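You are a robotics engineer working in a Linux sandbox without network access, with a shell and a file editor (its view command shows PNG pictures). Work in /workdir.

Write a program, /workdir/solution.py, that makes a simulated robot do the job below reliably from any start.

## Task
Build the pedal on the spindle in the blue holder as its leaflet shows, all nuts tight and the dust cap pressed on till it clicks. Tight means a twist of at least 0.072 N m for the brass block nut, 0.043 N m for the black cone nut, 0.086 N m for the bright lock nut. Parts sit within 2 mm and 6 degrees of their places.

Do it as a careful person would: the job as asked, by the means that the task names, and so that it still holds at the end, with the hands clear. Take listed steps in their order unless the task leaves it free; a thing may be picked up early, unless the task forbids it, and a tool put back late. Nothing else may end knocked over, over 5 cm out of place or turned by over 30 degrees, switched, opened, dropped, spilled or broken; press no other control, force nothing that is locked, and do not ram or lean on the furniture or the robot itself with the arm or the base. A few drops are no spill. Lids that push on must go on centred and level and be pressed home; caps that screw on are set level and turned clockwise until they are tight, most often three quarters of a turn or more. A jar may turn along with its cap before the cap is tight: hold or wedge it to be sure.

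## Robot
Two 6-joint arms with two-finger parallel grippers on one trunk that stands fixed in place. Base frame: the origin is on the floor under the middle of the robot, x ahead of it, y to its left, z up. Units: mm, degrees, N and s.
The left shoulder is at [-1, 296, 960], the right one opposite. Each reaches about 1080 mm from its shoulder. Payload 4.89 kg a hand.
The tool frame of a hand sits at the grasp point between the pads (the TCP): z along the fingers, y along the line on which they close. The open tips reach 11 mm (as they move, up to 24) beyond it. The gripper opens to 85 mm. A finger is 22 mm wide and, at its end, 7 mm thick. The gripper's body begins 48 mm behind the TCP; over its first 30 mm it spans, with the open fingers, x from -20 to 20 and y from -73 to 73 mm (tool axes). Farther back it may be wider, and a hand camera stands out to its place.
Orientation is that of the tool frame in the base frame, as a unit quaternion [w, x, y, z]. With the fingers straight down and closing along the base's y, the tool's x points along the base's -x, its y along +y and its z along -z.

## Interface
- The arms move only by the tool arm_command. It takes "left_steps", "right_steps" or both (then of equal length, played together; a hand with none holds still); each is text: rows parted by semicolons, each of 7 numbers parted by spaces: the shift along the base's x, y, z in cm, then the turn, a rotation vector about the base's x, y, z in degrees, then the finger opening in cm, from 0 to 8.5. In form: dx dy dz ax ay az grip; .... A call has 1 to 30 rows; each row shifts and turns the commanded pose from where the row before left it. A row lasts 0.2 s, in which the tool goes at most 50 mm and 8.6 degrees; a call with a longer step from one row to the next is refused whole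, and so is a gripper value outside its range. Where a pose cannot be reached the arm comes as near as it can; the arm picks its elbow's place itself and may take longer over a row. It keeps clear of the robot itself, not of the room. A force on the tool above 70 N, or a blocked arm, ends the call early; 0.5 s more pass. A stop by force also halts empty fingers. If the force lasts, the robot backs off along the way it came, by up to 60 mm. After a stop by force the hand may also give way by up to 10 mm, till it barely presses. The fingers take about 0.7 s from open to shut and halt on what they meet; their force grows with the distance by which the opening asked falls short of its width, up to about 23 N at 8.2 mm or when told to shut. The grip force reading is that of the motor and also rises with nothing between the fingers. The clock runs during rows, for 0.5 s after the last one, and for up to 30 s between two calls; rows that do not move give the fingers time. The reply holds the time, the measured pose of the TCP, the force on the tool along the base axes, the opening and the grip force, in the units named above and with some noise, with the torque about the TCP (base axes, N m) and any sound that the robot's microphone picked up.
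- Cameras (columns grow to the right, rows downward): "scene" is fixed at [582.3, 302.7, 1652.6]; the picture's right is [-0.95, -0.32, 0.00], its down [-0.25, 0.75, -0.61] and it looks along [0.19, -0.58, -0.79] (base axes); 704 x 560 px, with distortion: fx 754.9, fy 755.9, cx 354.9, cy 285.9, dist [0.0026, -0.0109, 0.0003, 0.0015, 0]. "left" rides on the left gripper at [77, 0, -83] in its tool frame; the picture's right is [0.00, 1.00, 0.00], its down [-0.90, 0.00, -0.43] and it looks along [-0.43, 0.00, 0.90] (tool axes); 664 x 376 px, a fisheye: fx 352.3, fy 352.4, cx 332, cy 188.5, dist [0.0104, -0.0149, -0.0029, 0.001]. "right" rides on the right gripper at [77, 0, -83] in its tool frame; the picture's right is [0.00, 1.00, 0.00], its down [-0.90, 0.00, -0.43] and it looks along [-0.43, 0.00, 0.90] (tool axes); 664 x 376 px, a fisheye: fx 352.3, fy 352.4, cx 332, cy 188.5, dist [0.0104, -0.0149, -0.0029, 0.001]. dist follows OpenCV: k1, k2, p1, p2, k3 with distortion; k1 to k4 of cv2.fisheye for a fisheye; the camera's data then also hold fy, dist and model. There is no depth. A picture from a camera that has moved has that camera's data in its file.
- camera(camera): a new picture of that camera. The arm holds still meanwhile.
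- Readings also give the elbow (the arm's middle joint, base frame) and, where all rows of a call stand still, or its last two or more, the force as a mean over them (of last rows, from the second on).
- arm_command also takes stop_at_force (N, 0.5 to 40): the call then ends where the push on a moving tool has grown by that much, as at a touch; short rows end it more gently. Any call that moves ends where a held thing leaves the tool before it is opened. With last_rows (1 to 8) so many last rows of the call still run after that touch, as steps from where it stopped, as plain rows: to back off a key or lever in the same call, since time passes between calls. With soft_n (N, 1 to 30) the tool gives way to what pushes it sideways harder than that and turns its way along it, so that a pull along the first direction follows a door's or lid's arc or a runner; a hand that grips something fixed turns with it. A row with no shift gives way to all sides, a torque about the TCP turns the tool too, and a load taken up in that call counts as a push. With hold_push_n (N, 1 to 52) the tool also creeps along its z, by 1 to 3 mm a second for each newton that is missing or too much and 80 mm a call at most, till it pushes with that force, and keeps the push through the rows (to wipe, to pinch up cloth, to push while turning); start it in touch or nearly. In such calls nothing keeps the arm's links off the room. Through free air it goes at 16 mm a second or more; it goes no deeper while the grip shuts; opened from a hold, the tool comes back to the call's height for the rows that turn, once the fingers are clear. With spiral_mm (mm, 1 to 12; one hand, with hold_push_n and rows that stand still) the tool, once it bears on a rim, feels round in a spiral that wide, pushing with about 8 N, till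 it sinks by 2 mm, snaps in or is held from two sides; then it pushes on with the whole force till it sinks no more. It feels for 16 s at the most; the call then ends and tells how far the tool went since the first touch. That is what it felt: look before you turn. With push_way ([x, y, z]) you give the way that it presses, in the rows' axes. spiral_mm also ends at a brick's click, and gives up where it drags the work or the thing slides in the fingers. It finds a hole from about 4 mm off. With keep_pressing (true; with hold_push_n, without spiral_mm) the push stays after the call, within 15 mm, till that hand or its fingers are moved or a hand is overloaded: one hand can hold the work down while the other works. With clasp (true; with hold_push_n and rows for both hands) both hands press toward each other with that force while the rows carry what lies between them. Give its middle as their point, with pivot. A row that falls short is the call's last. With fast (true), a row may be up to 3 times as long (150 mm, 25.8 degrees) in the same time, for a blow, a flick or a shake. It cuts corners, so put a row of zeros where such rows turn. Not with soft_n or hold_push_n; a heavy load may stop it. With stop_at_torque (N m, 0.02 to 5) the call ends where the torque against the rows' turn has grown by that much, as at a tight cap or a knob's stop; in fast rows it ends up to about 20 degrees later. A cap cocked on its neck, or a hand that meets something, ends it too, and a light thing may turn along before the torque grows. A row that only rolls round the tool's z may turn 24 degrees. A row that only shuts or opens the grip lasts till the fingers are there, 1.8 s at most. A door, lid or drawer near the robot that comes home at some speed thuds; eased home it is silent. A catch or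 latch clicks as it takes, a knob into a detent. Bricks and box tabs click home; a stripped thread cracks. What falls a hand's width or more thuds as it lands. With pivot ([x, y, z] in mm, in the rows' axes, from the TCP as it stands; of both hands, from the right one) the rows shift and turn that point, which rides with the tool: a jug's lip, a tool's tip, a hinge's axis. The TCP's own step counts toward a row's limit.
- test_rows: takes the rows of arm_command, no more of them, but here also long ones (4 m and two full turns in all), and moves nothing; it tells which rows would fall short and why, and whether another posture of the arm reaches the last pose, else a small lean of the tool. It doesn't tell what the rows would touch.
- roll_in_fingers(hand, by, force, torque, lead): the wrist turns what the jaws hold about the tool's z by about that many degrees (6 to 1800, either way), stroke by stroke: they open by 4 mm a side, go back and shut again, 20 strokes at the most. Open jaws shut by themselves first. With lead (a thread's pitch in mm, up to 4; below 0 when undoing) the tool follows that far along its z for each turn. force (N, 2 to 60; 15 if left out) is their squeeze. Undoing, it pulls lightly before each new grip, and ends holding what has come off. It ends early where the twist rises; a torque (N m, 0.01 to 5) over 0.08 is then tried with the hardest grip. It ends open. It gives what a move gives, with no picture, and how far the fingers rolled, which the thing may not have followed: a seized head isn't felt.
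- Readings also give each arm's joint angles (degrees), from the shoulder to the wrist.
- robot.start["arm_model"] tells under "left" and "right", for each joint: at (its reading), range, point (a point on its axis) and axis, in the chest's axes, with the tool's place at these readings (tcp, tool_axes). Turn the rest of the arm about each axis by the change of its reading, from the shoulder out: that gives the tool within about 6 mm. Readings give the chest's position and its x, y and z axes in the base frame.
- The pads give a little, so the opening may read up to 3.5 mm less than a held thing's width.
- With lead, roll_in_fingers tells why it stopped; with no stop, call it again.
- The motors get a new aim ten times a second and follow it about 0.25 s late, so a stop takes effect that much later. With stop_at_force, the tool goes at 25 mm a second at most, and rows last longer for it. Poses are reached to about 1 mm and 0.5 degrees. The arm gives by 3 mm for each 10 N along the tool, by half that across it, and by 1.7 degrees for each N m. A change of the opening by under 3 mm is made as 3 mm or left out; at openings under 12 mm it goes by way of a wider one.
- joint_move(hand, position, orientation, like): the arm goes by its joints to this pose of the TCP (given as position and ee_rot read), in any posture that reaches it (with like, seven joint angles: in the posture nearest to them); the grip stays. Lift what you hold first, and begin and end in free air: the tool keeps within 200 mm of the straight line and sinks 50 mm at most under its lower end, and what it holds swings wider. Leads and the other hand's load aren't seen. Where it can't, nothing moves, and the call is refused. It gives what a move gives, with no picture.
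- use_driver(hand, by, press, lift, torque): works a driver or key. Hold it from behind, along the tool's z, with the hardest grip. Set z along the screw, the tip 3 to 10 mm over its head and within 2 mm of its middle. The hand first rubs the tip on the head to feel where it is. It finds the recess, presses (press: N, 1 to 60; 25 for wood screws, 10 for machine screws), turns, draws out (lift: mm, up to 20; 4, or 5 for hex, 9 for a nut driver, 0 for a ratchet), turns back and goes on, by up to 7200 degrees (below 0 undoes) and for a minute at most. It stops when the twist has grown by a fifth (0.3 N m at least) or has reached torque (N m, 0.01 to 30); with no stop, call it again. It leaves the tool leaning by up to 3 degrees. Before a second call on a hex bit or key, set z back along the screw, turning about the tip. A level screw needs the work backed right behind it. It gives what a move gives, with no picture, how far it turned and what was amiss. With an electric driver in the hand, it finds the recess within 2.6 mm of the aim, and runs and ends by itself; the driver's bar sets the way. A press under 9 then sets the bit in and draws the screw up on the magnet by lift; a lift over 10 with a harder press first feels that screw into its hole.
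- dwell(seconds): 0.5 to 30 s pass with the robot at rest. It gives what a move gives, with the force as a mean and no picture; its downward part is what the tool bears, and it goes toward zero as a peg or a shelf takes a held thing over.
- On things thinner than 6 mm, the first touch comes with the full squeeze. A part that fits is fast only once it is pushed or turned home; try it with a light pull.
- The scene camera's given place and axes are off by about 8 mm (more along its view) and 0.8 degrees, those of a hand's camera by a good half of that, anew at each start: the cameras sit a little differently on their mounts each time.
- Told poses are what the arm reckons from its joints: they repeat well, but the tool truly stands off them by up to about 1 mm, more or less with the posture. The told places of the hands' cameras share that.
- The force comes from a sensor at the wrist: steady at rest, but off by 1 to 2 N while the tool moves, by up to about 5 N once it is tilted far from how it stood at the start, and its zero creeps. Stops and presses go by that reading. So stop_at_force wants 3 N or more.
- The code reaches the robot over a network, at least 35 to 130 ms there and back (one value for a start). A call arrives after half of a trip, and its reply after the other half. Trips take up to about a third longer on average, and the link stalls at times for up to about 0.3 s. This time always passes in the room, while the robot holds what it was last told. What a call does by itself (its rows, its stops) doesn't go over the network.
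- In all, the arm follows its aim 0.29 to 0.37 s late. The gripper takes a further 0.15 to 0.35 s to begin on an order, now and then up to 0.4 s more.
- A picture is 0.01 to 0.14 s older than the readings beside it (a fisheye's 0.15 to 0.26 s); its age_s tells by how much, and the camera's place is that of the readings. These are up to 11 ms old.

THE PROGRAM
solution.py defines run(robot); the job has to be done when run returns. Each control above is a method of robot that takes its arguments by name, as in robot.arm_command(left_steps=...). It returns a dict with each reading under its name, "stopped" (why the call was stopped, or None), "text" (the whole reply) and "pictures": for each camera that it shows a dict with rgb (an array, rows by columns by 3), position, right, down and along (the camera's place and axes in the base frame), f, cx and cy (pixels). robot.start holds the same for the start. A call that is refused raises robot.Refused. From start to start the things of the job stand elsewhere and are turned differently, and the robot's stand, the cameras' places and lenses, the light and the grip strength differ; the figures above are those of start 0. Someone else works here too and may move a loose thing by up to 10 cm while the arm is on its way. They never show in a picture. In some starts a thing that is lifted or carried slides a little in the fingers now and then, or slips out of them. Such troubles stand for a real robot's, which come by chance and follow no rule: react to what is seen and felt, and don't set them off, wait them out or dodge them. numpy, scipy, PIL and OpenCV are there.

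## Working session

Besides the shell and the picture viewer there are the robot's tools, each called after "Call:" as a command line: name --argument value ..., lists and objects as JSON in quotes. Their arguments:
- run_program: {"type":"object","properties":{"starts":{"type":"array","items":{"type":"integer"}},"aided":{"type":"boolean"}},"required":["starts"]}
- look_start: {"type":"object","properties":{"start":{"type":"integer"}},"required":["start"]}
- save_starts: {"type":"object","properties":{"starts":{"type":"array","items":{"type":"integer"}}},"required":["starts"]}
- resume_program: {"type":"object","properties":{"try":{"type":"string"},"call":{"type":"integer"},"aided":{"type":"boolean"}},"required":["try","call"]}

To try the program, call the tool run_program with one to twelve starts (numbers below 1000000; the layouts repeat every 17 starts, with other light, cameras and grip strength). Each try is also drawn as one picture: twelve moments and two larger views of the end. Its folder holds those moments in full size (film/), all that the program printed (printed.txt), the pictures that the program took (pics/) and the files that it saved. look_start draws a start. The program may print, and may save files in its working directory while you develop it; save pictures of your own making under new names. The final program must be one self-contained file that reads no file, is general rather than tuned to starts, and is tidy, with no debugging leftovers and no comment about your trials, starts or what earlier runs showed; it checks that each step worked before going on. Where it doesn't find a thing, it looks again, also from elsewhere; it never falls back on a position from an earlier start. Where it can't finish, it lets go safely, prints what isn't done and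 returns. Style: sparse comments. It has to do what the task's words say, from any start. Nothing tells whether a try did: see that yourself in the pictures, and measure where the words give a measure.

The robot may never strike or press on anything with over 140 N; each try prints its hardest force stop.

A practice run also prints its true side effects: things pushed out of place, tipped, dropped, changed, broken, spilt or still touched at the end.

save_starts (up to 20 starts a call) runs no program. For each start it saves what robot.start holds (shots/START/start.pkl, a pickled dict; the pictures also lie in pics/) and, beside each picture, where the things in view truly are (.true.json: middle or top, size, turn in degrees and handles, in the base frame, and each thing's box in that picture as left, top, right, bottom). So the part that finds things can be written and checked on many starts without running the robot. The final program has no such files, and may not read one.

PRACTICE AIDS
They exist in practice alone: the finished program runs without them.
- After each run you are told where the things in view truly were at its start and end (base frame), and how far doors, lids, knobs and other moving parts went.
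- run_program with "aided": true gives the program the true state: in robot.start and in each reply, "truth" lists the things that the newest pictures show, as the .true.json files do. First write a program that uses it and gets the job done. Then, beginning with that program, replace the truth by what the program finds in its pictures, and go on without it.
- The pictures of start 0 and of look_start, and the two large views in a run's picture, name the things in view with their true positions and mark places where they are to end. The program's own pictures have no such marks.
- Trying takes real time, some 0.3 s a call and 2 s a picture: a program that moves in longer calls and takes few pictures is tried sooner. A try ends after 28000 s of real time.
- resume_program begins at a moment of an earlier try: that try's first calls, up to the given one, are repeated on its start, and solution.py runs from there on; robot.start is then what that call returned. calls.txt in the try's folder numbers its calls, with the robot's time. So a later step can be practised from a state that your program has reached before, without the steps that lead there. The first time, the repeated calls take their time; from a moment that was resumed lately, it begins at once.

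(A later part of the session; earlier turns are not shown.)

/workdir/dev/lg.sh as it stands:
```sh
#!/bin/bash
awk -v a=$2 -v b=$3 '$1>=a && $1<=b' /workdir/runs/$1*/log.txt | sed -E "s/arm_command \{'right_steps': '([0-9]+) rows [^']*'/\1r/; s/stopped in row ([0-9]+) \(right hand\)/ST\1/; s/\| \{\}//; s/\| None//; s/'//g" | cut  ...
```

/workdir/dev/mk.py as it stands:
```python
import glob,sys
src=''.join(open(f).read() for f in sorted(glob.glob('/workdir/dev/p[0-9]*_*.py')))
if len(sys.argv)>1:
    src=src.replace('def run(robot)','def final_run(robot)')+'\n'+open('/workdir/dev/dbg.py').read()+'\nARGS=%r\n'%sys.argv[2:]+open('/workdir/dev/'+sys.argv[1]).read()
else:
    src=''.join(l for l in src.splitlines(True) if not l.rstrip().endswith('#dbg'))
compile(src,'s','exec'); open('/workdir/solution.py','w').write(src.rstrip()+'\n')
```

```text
............................................................................................................................................................................................................................................................................................................................................................................................................................................................................................................................................................................................................................................................................................................................................................................................................................................................................................................................................................................................................................................................................................................................................................................................................................................................................................................................................................................................................................................................................................................................................................
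DONE cpu 142 real 1878

start 63: the program ran to its end; ended at 1642 s after 1051 calls; force stops 0; side effects: none; picture: runs/054_start63/film.png
truly, at the start (base frame, mm): dust seal middle [592.0, -637.0, 759.0], turned -82.0 degrees; ball cage middle [583.0, -572.0, 759.0], turned -82.0 degrees; ball cage middle [698.0, -490.0, 759.0], turned -82.0 degrees; pedal cup middle [655.0, -628.0, 762.0], turned -82.0 degrees; pedal cup middle [645.0, -563.0, 758.0], turned -82.0 degrees; pedal cage frame middle [837.0, -344.0, 790.0], turned -62.0 degrees; chrome barrel middle [696.0, -246.0, 792.0], turned -91.0 degrees; tread block middle [564.0, -412.0, 781.0], turned 18.0 degrees; tread block middle [619.0, -289.0, 781.0], turned -169.0 degrees; outer end plate middle [769.0, -151.0, 759.0], turned -91.0 degrees; spindle washer middle [716.0, -619.0, 758.0], turned -82.0 degrees; brass block nut middle [644.0, -118.0, 761.0], turned -91.0 degrees; brass block nut middle [643.0, -178.0, 761.0], turned -91.0 degrees; black cone nut middle [707.0, -555.0, 761.0], turned -82.0 degrees; bright lock nut middle [779.0, -600.0, 760.0], turned -82.0 degrees; black dust cap middle [536.0, -293.0, 752.0], turned 78.0 degrees
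truly, at the end (base frame, mm): dust seal middle [725.0, -365.0, 772.0], turned -75.0 degrees; pedal cup middle [725.0, -365.0, 779.0], turned -75.0 degrees; pedal cup middle [726.0, -365.0, 860.0], turned -71.0 degrees; pedal cage frame middle [726.0, -365.0, 824.0], turned -91.0 degrees; chrome barrel middle [725.0, -365.0, 820.0], turned -90.0 degrees; tread block middle [727.0, -339.0, 820.0], turned 91.0 degrees; tread block middle [726.0, -391.0, 820.0], turned -89.0 degrees; outer end plate middle [726.0, -365.0, 862.0], turned -92.0 degrees; brass block nut middle [727.0, -339.0, 868.0], turned 168.0 degrees; brass block nut middle [725.0, -391.0, 868.0], turned -108.0 degrees; black cone nut middle [725.0, -365.0, 871.0], turned -90.0 degrees; black dust cap middle [725.0, -365.0, 877.0], turned 76.0 degrees; bearing board middle [677.0, -559.0, 750.0], turned -82.0 degrees; block board middle [743.0, -186.0, 754.0], turned -91.0 degrees
.2 0.43
  twist [0.17 0.18 0.16 0.14] 0.01 12.2 13.3
  stroke 15 z 136.8 dz 0.1 14 True 13.3 [0.4 1.7 0. ] 0.15
CK lock call 999 1556.9
== cap
  inspect dust cap [ 535.22 -291.56  751.55] [-0.26 -0.02 -0.3 ] tilt 0.0 [0.64, 0.4] 0.62
  choose dust cap 336 (0.0, 25.8, 'pitch', 0, 'on pad', array([ 0. ,  0. , -7.1]), 90, 35.8, array([0., 0., 1.]))
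  pre dust cap [0.07 0.31 0.  ] 0.68
  width 25.5 25.8 [ 0.4  -0.25 -0.27] [ 0.4  -0.89 -0.46]
  inhand [ 0.28  0.19 -0.  ] [-0.1  0. ] 0.63 [ 0.56  0.19 -0.38] [ 0. -0.] 0.6
  rod 28 [0.1  0.49] 0.7
  lower 125.5 end 126.0 [-0.03  0.22] [-0.4 -1.3  1.9]
  cap True [-0.04  0.   -0.17] [ 0.48 -0.76 -0.29] 25.5
  press 12 [0.46 0.3  0.  ] [-2.42 -0.35 12.88]
  press 18 [ 0.26  0.4  -0.1 ] [-1.25 -0.82 18.45]
  press 24 [ 0.46  0.1  -0.5 ] [-2.95  0.53 24.59]
  !! 1044 ['heard: snap']
  press 30 [-0.54  0.2  -1.6 ] [-0.66 -0.19 30.37]
  press 36 [-0.54  0.2  -1.7 ] [-1.39 -0.08 36.89]
  sunk 1.1 True
CK cap call 1049 1637.5
............................................................................................................................................................................................................................................................................................................................................................................................................................................................................................................................................................................................................................................................................................................................................................................................................................................................................................................................................................................................................................................................................................................................................................................................................................................................................................................................................................................................................................................................................................................................................................
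DONE cpu 90 real 1785

start 64: the program ran to its end; ended at 1852 s after 1080 calls; force stops 0; side effects: none; picture: runs/054_start64/film.png
truly, at the start (base frame, mm): dust seal middle [517.0, -509.0, 759.0], turned -92.0 degrees; ball cage middle [519.0, -444.0, 759.0], turned -92.0 degrees; ball cage middle [646.0, -382.0, 759.0], turned -92.0 degrees; pedal cup middle [580.0, -510.0, 762.0], turned -92.0 degrees; pedal cup middle [582.0, -446.0, 758.0], turned -92.0 degrees; pedal cage frame middle [837.0, -91.0, 753.0], turned -102.0 degrees; chrome barrel middle [627.0, -153.0, 792.0], turned -85.0 degrees; tread block middle [460.0, -10.0, 781.0], turned -80.0 degrees; tread block middle [488.0, -146.0, 752.0], turned 75.0 degrees; outer end plate middle [688.0, -50.0, 759.0], turned -85.0 degrees; spindle washer middle [642.0, -512.0, 758.0], turned -92.0 degrees; brass block nut middle [561.0, -31.0, 761.0], turned -85.0 degrees; brass block nut middle [567.0, -91.0, 761.0], turned -85.0 degrees; black cone nut middle [644.0, -447.0, 761.0], turned -92.0 degrees; bright lock nut middle [708.0, -504.0, 760.0], turned -92.0 degrees; black dust cap middle [760.0, -276.0, 752.0], turned 125.0 degrees
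truly, at the end (base frame, mm): dust seal middle [625.0, -265.0, 772.0], turned -92.0 degrees; ball cage middle [625.0, -265.0, 776.0], turned -92.0 degrees; pedal cup middle [625.0, -265.0, 779.0], turned -92.0 degrees; pedal cup middle [626.0, -265.0, 860.0], turned -92.0 degrees; pedal cage frame middle [626.0, -265.0, 824.0], turned -91.0 degrees; chrome barrel middle [625.0, -265.0, 820.0], turned -96.0 degrees; tread block middle [626.0, -239.0, 820.0], turned -90.0 degrees; tread block middle [626.0, -291.0, 820.0], turned 90.0 degrees; outer end plate middle [626.0, -265.0, 862.0], turned 89.0 degrees; brass block nut middle [625.0, -291.0, 868.0], turned -100.0 degrees; brass block nut middle [626.0, -239.0, 868.0], turned -46.0 degrees; black cone nut middle [625.0, -265.0, 871.0], turned -90.0 degrees; bright lock nut middle [625.0, -265.0, 880.0], turned -103.0 degrees; black dust cap middle [625.0, -265.0, 877.0], turned 97.0 degrees; bearing board middle [614.0, -446.0, 750.0], turned -92.0 degrees; block board middle [666.0, -87.0, 754.0], turned -85.0 degrees
 cap [([686.0, -321.0, 753.0], 0.68), ([686.0, -321.0, 753.0], 0.68), ([642.0, -284.0, 758.0], 0.29), ([629.0, -325.0, 753.0], 0.29)]
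  inspect dust cap [ 685.92 -321.67  752.55] [-0.19 -0.46 -0.59] tilt 0.0 [0.68, 0.42] 0.69
  choose dust cap 336 (0.3, 25.8, 'pitch', 0, 'on pad', array([ 0. ,  0. , -7.1]), 120, 35.8, array([0., 0., 1.]))
  pre dust cap [-0.11  0.19  0.  ] 0.66
  width 25.9 25.8 [ 0.29 -0.11 -0.17] [ 0.8  -0.38  1.14]
  inhand [-0.01  0.   -0.  ] [-0.1  0. ] 0.62 [ 0.14  0.01 -0.2 ] [-0.  0.] 0.62
  rod 28 [0.12 0.58] 0.73
  lower 125.7 end 126.0 [-0.3 -0.2] [ 0.2 -0.3  1.3]
  cap True [-0.27 -0.57  0.43] [ 1.04 -0.43  0.7 ] 25.9
  press 12 [ 0.13 -0.37  0.2 ] [-0.12 -0.82 11.13]
  press 18 [ 0.53 -0.67  0.  ] [-2.8  -0.89 17.83]
  press 24 [ 0.33 -0.77 -0.2 ] [-1.84 -0.38 23.65]
  !! 1073 ['heard: snap']
  press 30 [-0.37 -0.57 -1.3 ] [-0.63  0.34 29.08]
  press 36 [-0.37 -0.57 -1.3 ] [-1.5  -2.23 35.58]
  sunk 1.2 True
CK cap call 1078 1846.8
............................................................................................................................................................................................................................................................................................................................................................................................................................................................................................................................................................................................................................................................................................................................................................................................................................................................................................................................................................................................................................................................................................................................................................................................................................................................................................................................................................................................................................................................................................................................................................
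DONE cpu 144 real 1944

start 65: the program ran to its end; ended at 1623 s after 965 calls; force stops 0; side effects: none; picture: runs/054_start65/film.png
truly, at the start (base frame, mm): dust seal middle [566.0, -582.0, 759.0], turned -102.0 degrees; ball cage middle [580.0, -518.0, 759.0], turned -102.0 degrees; ball cage middle [716.0, -480.0, 759.0], turned -102.0 degrees; pedal cup middle [628.0, -595.0, 762.0], turned -102.0 degrees; pedal cup middle [642.0, -531.0, 758.0], turned -102.0 degrees; pedal cage frame middle [550.0, -380.0, 751.0], turned -109.0 degrees; chrome barrel middle [540.0, -299.0, 792.0], turned -69.0 degrees; tread block middle [774.0, -337.0, 781.0], turned 45.0 degrees; tread block middle [359.0, -217.0, 751.0], turned -88.0 degrees; outer end plate middle [570.0, -183.0, 759.0], turned -69.0 degrees; spindle washer middle [689.0, -607.0, 758.0], turned -102.0 degrees; brass block nut middle [443.0, -200.0, 761.0], turned -69.0 degrees; brass block nut middle [464.0, -256.0, 761.0], turned -69.0 degrees; black cone nut middle [702.0, -544.0, 761.0], turned -102.0 degrees; bright lock nut middle [754.0, -611.0, 760.0], turned -102.0 degrees; black dust cap middle [763.0, -386.0, 752.0], turned 74.0 degrees
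truly, at the end (base frame, mm): dust seal middle [675.0, -365.0, 772.0], turned -103.0 degrees; ball cage middle [675.0, -365.0, 776.0], turned -113.0 degrees; pedal cup middle [675.0, -365.0, 779.0], turned -103.0 degrees; pedal cup middle [675.0, -365.0, 860.0], turned -105.0 degrees; pedal cage frame middle [676.0, -365.0, 824.0], turned 88.0 degrees; chrome barrel middle [675.0, -365.0, 820.0], turned -75.0 degrees; tread block middle [676.0, -340.0, 820.0], turned 89.0 degrees; tread block middle [675.0, -391.0, 820.0], turned -90.0 degrees; outer end plate middle [675.0, -365.0, 862.0], turned -91.0 degrees; spindle washer middle [675.0, -365.0, 876.0], turned -46.0 degrees; brass block nut middle [677.0, -339.0, 868.0], turned 68.0 degrees; brass block nut middle [675.0, -391.0, 868.0], turned -115.0 degrees; black cone nut middle [675.0, -365.0, 871.0], turned -91.0 degrees; bright lock nut middle [675.0, -365.0, 880.0], turned -108.0 degrees; black dust cap middle [675.0, -365.0, 877.0], turned 75.0 degrees; block board middle [559.0, -225.0, 754.0], turned -69.0 degrees
5 -0.06  0.05] 4.0 0.64
  twist [0.19 0.2  0.24 0.24] -0.037 12.0 12.3
  stroke 10 z 137.3 dz -0.1 14 True 12.3 [ 0.7 -0.5 -0.2] 0.2
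CK lock call 909 1525.3
== cap
  inspect dust cap [ 762.15 -386.47  750.84] [0.5  0.22 0.  ] tilt 0.0 [0.65, 0.37] 0.64
  choose dust cap 336 (0.0, 25.8, 'pitch', 0, 'on pad', array([ 0. ,  0. , -7.1]), 90, 35.8, array([0., 0., 1.]))
  pre dust cap [-0.33 -0.4   0.  ] 0.69
  width 25.6 25.8 [ 0.58  0.16 -0.26] [ 0.14  0.22 -0.21]
  inhand [-0.32 -0.03 -0.  ] [-0.1 -0. ] 0.57 [ 0.21 -0.04 -0.69] [0.1 0. ] 0.57
  rod 28 [0.64 0.56] 0.7
  lower 127.7 end 126.0 [-0.15 -0.72] [ 0.5 -1.  -0.4]
   found 2 [0.4  0.69] -2.1
  lower 125.9 end 126.0 [-0.15 -1.21] [0.3 0.4 0.4]
  cap True [ 0.56 -0.75  0.13] [ 0.34 -0.34 -0.56] 25.6
  press 12 [0.46 0.35 0.1 ] [-0.25  0.48 12.29]
  !! 958 ['heard: snap']
  press 18 [-0.04  0.15 -1.1 ] [-3.73  0.05 17.22]
  press 24 [-0.14  0.25 -1.2 ] [-2.22 -1.07 24.28]
  sunk 1.0 True
CK cap call 963 1618.2
............................................................................................................................................................................................................................................................................................................................................................................................................................................................................................................................................................................................................................................................................................................................................................................................................................................................................................................................................................................................................................................................................................................................................................................................................................................................................................................................................................................................................................................................................................................................................................
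DONE cpu 115 real 1871

start 66: the program ran to its end; ended at 1753 s after 1035 calls; force stops 0; side effects: none; picture: runs/054_start66/film.png
truly, at the start (base frame, mm): dust seal middle [676.0, -518.0, 759.0], turned -96.0 degrees; ball cage middle [683.0, -453.0, 759.0], turned -96.0 degrees; ball cage middle [814.0, -401.0, 759.0], turned -96.0 degrees; pedal cup middle [739.0, -524.0, 762.0], turned -96.0 degrees; pedal cup middle [745.0, -460.0, 758.0], turned -96.0 degrees; pedal cage frame middle [772.0, -292.0, 790.0], turned -69.0 degrees; chrome barrel middle [793.0, -151.0, 792.0], turned -88.0 degrees; tread block middle [1012.0, -107.0, 779.0], turned -176.0 degrees; tread block middle [663.0, -157.0, 781.0], turned 178.0 degrees; outer end plate middle [860.0, -52.0, 759.0], turned -88.0 degrees; spindle washer middle [800.0, -531.0, 758.0], turned -96.0 degrees; brass block nut middle [734.0, -26.0, 761.0], turned -88.0 degrees; brass block nut middle [736.0, -86.0, 761.0], turned -88.0 degrees; black cone nut middle [807.0, -466.0, 761.0], turned -96.0 degrees; bright lock nut middle [866.0, -527.0, 760.0], turned -96.0 degrees; black dust cap middle [884.0, -203.0, 753.0], turned -4.0 degrees
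truly, at the end (base frame, mm): dust seal middle [825.0, -265.0, 772.0], turned -88.0 degrees; pedal cup middle [825.0, -265.0, 779.0], turned -88.0 degrees; pedal cup middle [825.0, -265.0, 860.0], turned -88.0 degrees; pedal cage frame middle [825.0, -265.0, 824.0], turned -90.0 degrees; chrome barrel middle [825.0, -266.0, 820.0], turned -92.0 degrees; tread block middle [826.0, -291.0, 820.0], turned -90.0 degrees; tread block middle [826.0, -239.0, 820.0], turned 89.0 degrees; outer end plate middle [825.0, -265.0, 862.0], turned 90.0 degrees; brass block nut middle [825.0, -291.0, 868.0], turned 28.0 degrees; brass block nut middle [825.0, -239.0, 868.0], turned -110.0 degrees; black cone nut middle [825.0, -265.0, 871.0], turned -90.0 degrees; black dust cap middle [825.0, -265.0, 877.0], turned 105.0 degrees; bearing board middle [776.0, -463.0, 750.0], turned -96.0 degrees; block board middle [836.0, -88.0, 754.0], turned -88.0 degrees
.17
   nut [-0.02 -0.02  0.1 ] -2.8 0.59
  twist [0.15 0.2  0.2  0.18 0.18] 0.01 12.0 13.2
  stroke 13 z 136.8 dz -0.1 17 True 13.2 [2.3 2.2 0. ] 0.19
   nut [ 0.38  0.43 -0.17] -4.4 0.59
  twist [0.17 0.21 0.19 0.2  0.19] 0.003 12.0 13.2
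  stroke 14 z 136.7 dz 0.0 17 True 13.2 [-0.2 -0.2 -0.1] 0.19
CK lock call 992 1676.6
== cap
  choose dust cap 336 (0.0, 25.8, 'pitch', 0, 'on pad', array([ 0. ,  0. , -7.1]), 90, 35.8, array([0., 0., 1.]))
  pre dust cap [-0.43 -0.37  0.  ] 0.7
  width 25.6 25.8 [ 0.59 -0.28  0.43] [-0.48 -0.2   0.17]
  inhand [-0.01  0.68  0.  ] [0.6 0. ] 0.58 [-0.46  0.7   0.56] [0.5 0. ] 0.58
  rod 28 [-0.26  0.42] 0.73
  lower 127.0 end 126.0 [ 0.11 -0.32] [-0.8 -0.6 -0.5]
  cap True [-0.17 -0.66  0.13] [ 0.34 -0.08 -0.11] 25.6
  press 12 [1.23 0.14 0.1 ] [-0.45 -0.02 11.05]
  !! 1028 ['heard: snap']
  press 18 [ 0.63  0.04 -1.3 ] [ 0.39  0.19 17.33]
  press 24 [ 0.73  0.04 -1.4 ] [-4.61 -0.61 24.03]
  sunk 1.4 True
CK cap call 1033 1748.3
............................................................................................................................................................................................................................................................................................................................................................................................................................................................................................................................................................................................................................................................................................................................................................................................................................................................................................................................................................................................................................................................................................................................................................................................................................................................................................................................................................................................................................................................................................................................................................
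DONE cpu 97 real 1901

start 68: the program ran to its end; ended at 1694 s after 1036 calls; force stops 0; side effects: none; picture: runs/054_start68/film.png
truly, at the start (base frame, mm): dust seal middle [774.0, -515.0, 759.0], turned -77.0 degrees; ball cage middle [760.0, -451.0, 759.0], turned -77.0 degrees; ball cage middle [867.0, -360.0, 759.0], turned -77.0 degrees; pedal cup middle [836.0, -500.0, 762.0], turned -77.0 degrees; pedal cup middle [821.0, -437.0, 758.0], turned -77.0 degrees; pedal cage frame middle [932.0, -219.0, 790.0], turned -145.0 degrees; chrome barrel middle [769.0, -149.0, 792.0], turned -94.0 degrees; tread block middle [992.0, -8.0, 781.0], turned -93.0 degrees; tread block middle [989.0, -118.0, 762.0], turned -5.0 degrees; outer end plate middle [846.0, -57.0, 759.0], turned -94.0 degrees; spindle washer middle [896.0, -486.0, 758.0], turned -77.0 degrees; brass block nut middle [724.0, -18.0, 761.0], turned -94.0 degrees; brass block nut middle [719.0, -78.0, 761.0], turned -94.0 degrees; black cone nut middle [881.0, -423.0, 761.0], turned -77.0 degrees; bright lock nut middle [957.0, -462.0, 760.0], turned -77.0 degrees; black dust cap middle [717.0, -261.0, 752.0], turned -77.0 degrees
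truly, at the end (base frame, mm): dust seal middle [825.0, -265.0, 772.0], turned -76.0 degrees; pedal cup middle [825.0, -265.0, 779.0], turned -61.0 degrees; pedal cup middle [826.0, -265.0, 860.0], turned -86.0 degrees; pedal cage frame middle [825.0, -265.0, 824.0], turned 89.0 degrees; chrome barrel middle [825.0, -265.0, 820.0], turned -89.0 degrees; tread block middle [826.0, -239.0, 820.0], turned -90.0 degrees; tread block middle [825.0, -290.0, 820.0], turned -91.0 degrees; outer end plate middle [826.0, -265.0, 862.0], turned 89.0 degrees; brass block nut middle [826.0, -239.0, 868.0], turned -116.0 degrees; black dust cap middle [825.0, -265.0, 877.0], turned -76.0 degrees; block board middle [818.0, -90.0, 754.0], turned -94.0 degrees; bearing board middle [852.0, -430.0, 750.0], turned -77.0 degrees
3
   nut [ 0.12  0.19 -0.08] 5.0 0.49
  twist [0.13 0.18 0.19 0.21 0.23 0.22 0.24] 0.043 12.0 12.5
  stroke 10 z 137.1 dz 0.0 24 True 12.5 [-0.5 -0.8 -0.8] 0.28
CK lock call 985 1609.1
== cap
  inspect dust cap [ 716.42 -260.84  752.75] [-0.24 -0.16  0.19] tilt 0.0 [0.65, 0.41] 0.66
  choose dust cap 336 (0.0, 25.8, 'pitch', 0, 'on pad', array([ 0. ,  0. , -7.1]), 90, 35.8, array([0., 0., 1.]))
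  pre dust cap [ 0.24 -0.11  0.  ] 0.66
  width 25.6 25.8 [0.14 0.45 0.33] [-1.62  0.24  1.76]
  inhand [0.24 0.6  0.  ] [0.3 0. ] 0.61 [ 0.84  0.54 -0.81] [0.8 0. ] 0.58
  rod 28 [0.   0.39] 0.68
  lower 125.6 end 126.0 [-0.06 -0.3 ] [-1.5 -0.8  0.3]
  cap True [-0.05 -0.09  0.13] [-1.48 -0.8  -0.94] 25.6
  press 12 [ 0.35 -0.09 -0.1 ] [-0.1   0.85 12.68]
  press 18 [ 0.65 -0.09 -0.4 ] [-1.16  0.81 18.9 ]
  !! 1029 ['heard: snap']
  press 24 [ 0.15  0.11 -1.6 ] [-2.67  0.45 23.72]
  press 30 [-0.05  0.21 -1.7 ] [ 0.26 -1.04 31.02]
  sunk 1.2 True
CK cap call 1034 1689.5
............................................................................................................................................................................................................................................................................................................................................................................................................................................................................................................................................................................................................................................................................................................................................................................................................................................................................................................................................................................................................................................................................................................................................................................................................................................................................................................................................................................................................................................................................................................................................................
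DONE cpu 124 real 1871
```

```bash
cd /workdir; mkdir -p dev/old/v10; cp dev/p*_*.py dev/old/v10; for d in runs/054_*; do echo "## $d"; grep "Trying\|may not\|lies\|bound\|drag" $d/printed.txt | cut -c1-120; awk '/== block1/,/== plate/' $d/printed.txt | grep "lower\|found" | awk '{printf "%s %s; ", $1, $2} END {print ""}';  grep "!!" $d/printed.txt | grep -v "heard: snap" | cut -c1-150 | head -5; done
```

```text
## runs/054_start52
lower 37.7; lower 38.5; 
## runs/054_start55
Trying again: the brass nut has left the fingers
Trying again: the arm was stopped on its way
lower 133.2; found 0; lower 38.6; lower 132.7; found 0; lower 38.0; 
  !! 472 ['stopped in row 5 (right hand): the held thing left the tool; the commanded pose is now the measured one']
  !! 597 ['heard: thud', 'stopped in row 9 (right hand): the held thing left the tool; the commanded pose is now the measured one']
## runs/054_start56
lower 133.2; found 5; lower 38.3; lower 38.8; 
## runs/054_start57
lower 38.5; lower 38.1; 
## runs/054_start59
lower 38.5; lower 37.4; 
## runs/054_start63
lower 132.9; found 2; lower 38.4; lower 39.4; 
## runs/054_start64
lower 131.7; found 1; lower 38.3; lower 133.3; found 0; lower 38.3; 
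## runs/054_start65
lower 37.9; lower 38.1; 
## runs/054_start66
lower 133.2; found 0; lower 39.3; lower 38.4; 
## runs/054_start68
lower 38.6; lower 133.5; found 12; lower 38.8; 
```

```bash
cd /workdir; for d in runs/054_*; do awk '/== block1/,/== plate/' $d/printed.txt | grep "inhand\|rod" | cut -c1-110; done | head -70
```

```text
  inhand [-0.64  0.27  2.32] [-2.6  0. ] 0.55 [-0.5   0.29  3.08] [-2.4  0. ] 0.57
  rod -30 [ 0.39 -0.22] 0.71
  inhand [ 0.12  0.26 -0.54] [0.1 0. ] 0.71 [ 0.14  0.26 -0.57] [0.1 0. ] 0.71
  rod 28 [-0.06  0.08] 0.7
  inhand [0.35 0.85 0.1 ] [0.1 0. ] 0.56 [0.39 0.83 0.04] [0.1 0. ] 0.57
  rod 28 [0.61 0.36] 0.76
  inhand [ 1.07  0.7  -1.33] [0.1 0. ] 0.74 [ 1.12  0.7  -1.39] [0.2 0. ] 0.74
  rod 28 [0.4  0.33] 0.81
  inhand [-0.7   0.62 -0.13] [ 0.3 -0. ] 0.6 [-0.72  0.63 -0.11] [ 0.3 -0. ] 0.6
  rod 28 [-0.05  1.16] 0.64
  inhand [-0.42  0.63 -0.21] [ 0.6 -0. ] 0.74 [-0.42  0.63 -0.21] [ 0.5 -0. ] 0.74
  rod 28 [0.35 0.67] 0.7
  inhand [ 1.37  0.86 -0.24] [ 0.2 -0. ] 0.61 [ 1.36  0.86 -0.24] [ 0.2 -0. ] 0.61
  rod 28 [ 0.98 -0.09] 0.82
  inhand [ 0.6   0.75 -0.82] [0.1 0. ] 0.71 [ 0.65  0.75 -0.92] [0.1 0. ] 0.7
  rod 28 [-0.57  0.15] 0.8
  inhand [ 0.52  0.71 -0.5 ] [ 0.4 -0. ] 0.58 [ 0.55  0.71 -0.54] [ 0.4 -0. ] 0.59
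  rod 28 [-0.1   0.47] 0.53
  inhand [ 1.43  0.6  -1.56] [0.5 0. ] 0.71 [ 1.64  0.6  -1.83] [0.6 0. ] 0.71
  rod 28 [-0.09  0.47] 0.74
  inhand [ 0.65  0.12 -0.32] [1. 0.] 0.69 [ 0.72  0.12 -0.41] [1. 0.] 0.69
  rod 28 [ 0.81 -0.96] 0.81
  inhand [0.88 0.25 0.35] [-0.1 -0. ] 0.55 [0.83 0.25 0.44] [-0.2 -0. ] 0.55
  rod 28 [ 0.33 -0.14] 0.36
  inhand [-0.46  0.02  0.37] [ 0.1 -0. ] 0.57 [-0.62  0.03  0.58] [ 0. -0.] 0.57
  rod 42 [-0.93 -0.83] 0.51
  inhand [ 0.45 -0.01 -0.55] [0.1 0. ] 0.71 [ 0.5   0.   -0.61] [0.1 0. ] 0.71
  rod 28 [ 0.24 -0.3 ] 0.72
  inhand [ 0.61  0.06 -0.45] [-0.5  0. ] 0.61 [ 0.7   0.06 -0.56] [-0.4  0. ] 0.62
  rod 28 [-0.77 -0.56] 0.71
  inhand [ 0.72 -0.08 -1.11] [ 0.4 -0. ] 0.7 [ 0.78 -0.08 -1.18] [ 0.5 -0. ] 0.71
  rod 28 [ 0.98 -0.26] 0.62
  inhand [ 0.84 -0.05 -1.14] [0.4 0. ] 0.7 [ 0.92 -0.06 -1.23] [0.5 0. ] 0.7
  rod 28 [ 0.86 -0.61] 0.58
  inhand [0.51 0.86 0.32] [-0.  0.] 0.54 [0.41 0.87 0.43] [-0.1  0. ] 0.54
  rod 28 [-0.17 -0.26] 0.74
  inhand [ 0.25  0.76 -0.23] [ 0.4 -0. ] 0.75 [ 0.27  0.76 -0.26] [ 0.5 -0. ] 0.75
  rod 28 [-0.16  0.98] 0.76
  inhand [-1.02  0.71  1.55] [0.4 0. ] 0.69 [-1.96  0.73  2.59] [1.7 0. ] 0.71
  inhand [0.23 0.71 0.09] [ 0.2 -0. ] 0.57 [0.19 0.71 0.15] [ 0.2 -0. ] 0.57
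  rod 28 [ 0.52 -0.55] 0.72
  inhand [0.23 0.72 0.09] [ 0.1 -0. ] 0.47 [ 0.44  0.67 -0.12] [ 0.1 -0. ] 0.47
  rod 28 [-1.48  0.7 ] 0.48
  inhand [-0.03 -0.01 -0.16] [ 0.2 -0. ] 0.56 [-0.11 -0.01 -0.05] [ 0.1 -0. ] 0.56
  rod 42 [-2.23 -0.28] 0.53
  inhand [ 0.05 -0.   -0.03] [-0. -0.] 0.57 [-0.01 -0.    0.05] [-0.1 -0. ] 0.57
  rod 56 [-2.04  0.34] 0.45
```

```bash
cd /workdir; awk '/== plate/,/== cup2/' runs/054_start55/printed.txt | grep -v "stroke\|   nut\|twist" | cut -c1-220 | head -60; dev/lg.sh 054_start55 466 474; dev/lg.sh 054_start55 590 599
```

```text
== plate
  choose end plate 20 (0.0, 27.8, 'pitch', -30, 'on pad', array([-6.8,  0. , -2.4]), 88, 37.8, array([0., 0., 1.]))
  pre end plate [-2.33 -0.76  0.  ] 0.88
  width 28.0 27.8 [-0.57 -1.12  0.59] [0.36 0.01 4.23]
  inhand [-0.46  0.77 -0.  ] [0.9 0.3] 0.72 [-0.46  0.77 -0.  ] [0.9 0.3] 0.72
  rod 28 [ 0.66 -0.22] 0.79
  lower 120.6 end 120.5 [-0.38  0.64] [0.1 0.9 1.7]
  seat end plate [0.03 0.91 0.56] -0.4 0.65
CK plate call 342 592.8
== nut1
  choose brass nut 96 (-0.5, 11, 'pitch', -35, 'on pad', array([-5.8,  0. , -3.7]), 88, 21, array([0., 0., 1.]))
  pre brass nut [-1.25 -1.76  0.  ] 0.58
  width 10.8 11 [ 0.26 -0.1  -0.14] [0.   1.5  1.13]
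  inhand [ 0.53  0.59 -0.  ] [0. 0.] 0.54 [ 0.55  0.4  -0.  ] [-5.8  0. ] 0.48
  plate [-0.24  0.37] 90.8 0.81
  rod 28 [ 0.06 -0.27] 0.68
  rim 0.3
  lower 129.4 end 129.2 [-0.51  0.25] [-0.1  1.   2.9]
CK nut1 call 461 787.9
== nut2
  choose brass nut 96 (-0.5, 11, 'pitch', -35, 'on pad', array([-5.8,  0. , -3.7]), 88, 21, array([0., 0., 1.]))
  pre brass nut [-1.04 -1.35  0.  ] 0.51
  width 11.2 11 [-0.29  0.37  0.26] [-1.16  1.57  2.4 ]
  !! 472 ['stopped in row 5 (right hand): the held thing left the tool; the commanded pose is now the measured one']
Trying again: the brass nut has left the fingers
  dropped [(0.81, [693.0, -122.0, 755.0], 0.58), (0.52, [862.0, -70.0, 756.0], 0.13), (0.49, [770.0, -239.0, 747.0], 0.23), (0.32, [718.0, -229.0, 750.0], 0.27), (0.25, [808.0, -135.0, 753.0], 0.24)]
  inspect brass nut [ 692.67 -122.16  754.19] [ 0.06 -0.13 -0.75] tilt 88.6 [0.56, 0.56] 0.56
  choose brass nut 0 None
  choose brass nut 162 (8.5, 12.649999999999999, 'pitch', 89, 'on pad', array([ 5. ,  0. , -3.4]), 62, 22.65, array([0., 0., 1.]))
  pre brass nut [-0.34  0.25  0.  ] 0.64
  width 12.4 12.649999999999999 [ 0.12  0.36 -0.06] [ 0.22 -0.11  0.82]
  inhand [ 1.28  1.07 -0.  ] [0. 0.] 0.62 [-0.23  1.08 -0.  ] [ 3. -0.] 0.69
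  set True [ 0.01 -0.44  0.01] tilt 41.0 0.0
  inspect brass nut [ 583.24 -314.88  743.9 ] [-6.24 -1.04 -0.  ] tilt 0.0 [0.65] 0.64
  choose brass nut 96 (1.5, 11, 'pitch', -35, 'on pad', array([-7.9,  0. , -1.6]), 87, 21, array([0., 0., 1.]))
  pre brass nut [-0.03  0.04  0.  ] 0.76
  width 11.2 11 [ 0.09 -0.2  -0.24] [-0.75  1.54  2.91]
  !! 597 ['heard: thud', 'stopped in row 9 (right hand): the held thing left the tool; the commanded pose is now the measured one']
Trying again: the arm was stopped on its way
  dropped [(0.83, [659.0, -325.0, 744.0], 0.6), (0.51, [860.0, -67.0, 750.0], 0.13), (0.5, [770.0, -245.0, 748.0], 0.25), (0.32, [718.0, -229.0, 750.0], 0.3), (0.24, [808.0, -135.0, 753.0], 0.24)]
  inspect brass nut [ 658.96 -325.48  743.9 ] [-0.1  -0.32  0.35] tilt 0.0 [0.67] 0.67
  choose brass nut 96 (1.6, 11, 'pitch', -35, 'on pad', array([-7.9, -0. , -1.6]), 81, 21, array([0., 0., 1.]))
  pre brass nut [0.36 0.4  0.  ] 0.57
  width 11.2 11 [ 0.6  -0.61  0.06] [-0.19  1.42  2.11]
  inhand [-0.13  0.6   0.  ] [0. 0.] 0.51 [-0.09  0.66  0.  ] [-2.1 -0. ] 0.53
  plate [-1.93 -0.65] 87.2 0.62
  rod 28 [-0.05  0.61] 0.68
  rim 0.3
  lower 129.0 end 129.2 [ 0.67 -0.28] [-0.6  1.4  2.7]
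CK nut2 call 783 1276.9
== cup2
466 796.5 8r, stop_at_force: 6} -> p [688.9, -131.1, 789.7] w 21.6 F [-0.7, 1.2, 2.6] M [0.05, -0.08, 0.09]  
467 798.5 6r, stop_at_force: 6} -> p [687.8, -130.3, 782.6] w 21.6 F [-1.1, 1.5, 2.2] M [0.01, -0.11, 0.12]  
468 799.6 2r, stop_at_force: 6} -> p [687.6, -130.2, 781.0] w 21.6 F [-1.1, 1.4, 2.5] M [0.04, -0.11, 0.13]  
469 800.9 1r} -> p [687.6, -130.2, 781.0] w 11.2 F [-1.17, 1.57, 2.41] M [-0.02, -0.1, 0.13]  
470 802.1 2r} -> p [687.6, -130.2, 781.0] w 11.2 F [-1.16, 1.57, 2.4] M [-0.03, -0.11, 0.13]  
471 803.6 4r, stop_at_force: 20} -> p [687.7, -130.3, 790.8] w 11.2 F [-1.1, 2.0, 2.0] M [-0.09, -0.12, 0.12]  
472 805.0 5r} -> p [687.7, -130.3, 833.3] w 2.8 F [-0.9, 1.4, 1.3] M [-0.08, -0.07, 0.07] | ST5: the held thing left the tool; the commanded pose is now the measured one 
473 806.1 2r} -> p [687.7, -130.3, 833.5] w 2.8 F [-0.7, 1.31, 1.24] M [-0.05, -0.04, 0.04]  
474 810.5 18r, stop_at_force: 15} -> p [687.6, -130.0, 923.3] w 2.8 F [-0.5, 1.7, 1.4] M [-0.1, -0.05, 0.06]  
590 978.8 8r, stop_at_force: 6} -> p [583.3, -308.4, 775.2] w 21.2 F [-1.0, 1.8, 2.5] M [-0.01, -0.09, 0.11]  
591 980.5 5r, stop_at_force: 6} -> p [583.2, -308.5, 769.8] w 21.2 F [-0.2, 1.9, 2.2] M [-0.07, 0.0, 0.05]  
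592 981.9 3r, stop_at_force: 6} -> p [583.4, -308.7, 766.4] w 21.2 F [-0.7, 1.2, 2.9] M [0.08, -0.07, 0.08]  
593 983.4 1r} -> p [583.4, -308.7, 766.4] w 11.2 F [-0.8, 1.54, 2.81] M [0.05, -0.06, 0.07]  
594 984.5 2r} -> p [583.4, -308.7, 766.4] w 11.2 F [-0.75, 1.54, 2.91] M [0.02, -0.05, 0.07]  
595 986.1 4r, stop_at_force: 20} -> p [583.4, -308.5, 775.9] w 11.2 F [-0.7, 1.7, 1.2] M [-0.11, -0.08, 0.06]  
596 987.8 5r} -> p [583.3, -308.5, 825.8] w 11.2 F [-0.9, 1.6, 1.8] M [-0.07, -0.1, 0.08]  
597 991.0 11r} -> p [709.8, -306.7, 906.2] w 2.8 F [-0.5, 1.3, 1.8] M [-0.02, -0.03, 0.05] | ST9: the held thing left the tool; the commanded pose is now the measured one
598 992.1 2r} -> p [709.5, -306.5, 906.2] w 2.8 F [-0.62, 1.42, 2.16] M [0.02, -0.06, 0.05]  
599 993.6 4r, stop_at_force: 15} -> p [709.7, -306.8, 923.2] w 2.8 F [-0.8, 1.9, 2.1] M [-0.08, -0.08, 0.07]  
```

```bash
cd /workdir/dev; python mk.py; python -m pyflakes ../solution.py 2>&1 | head; grep -c "" ../solution.py; grep -n "dbg\|show(" ../solution.py | head
```

```text
python3.13: No module named pyflakes
2227
```

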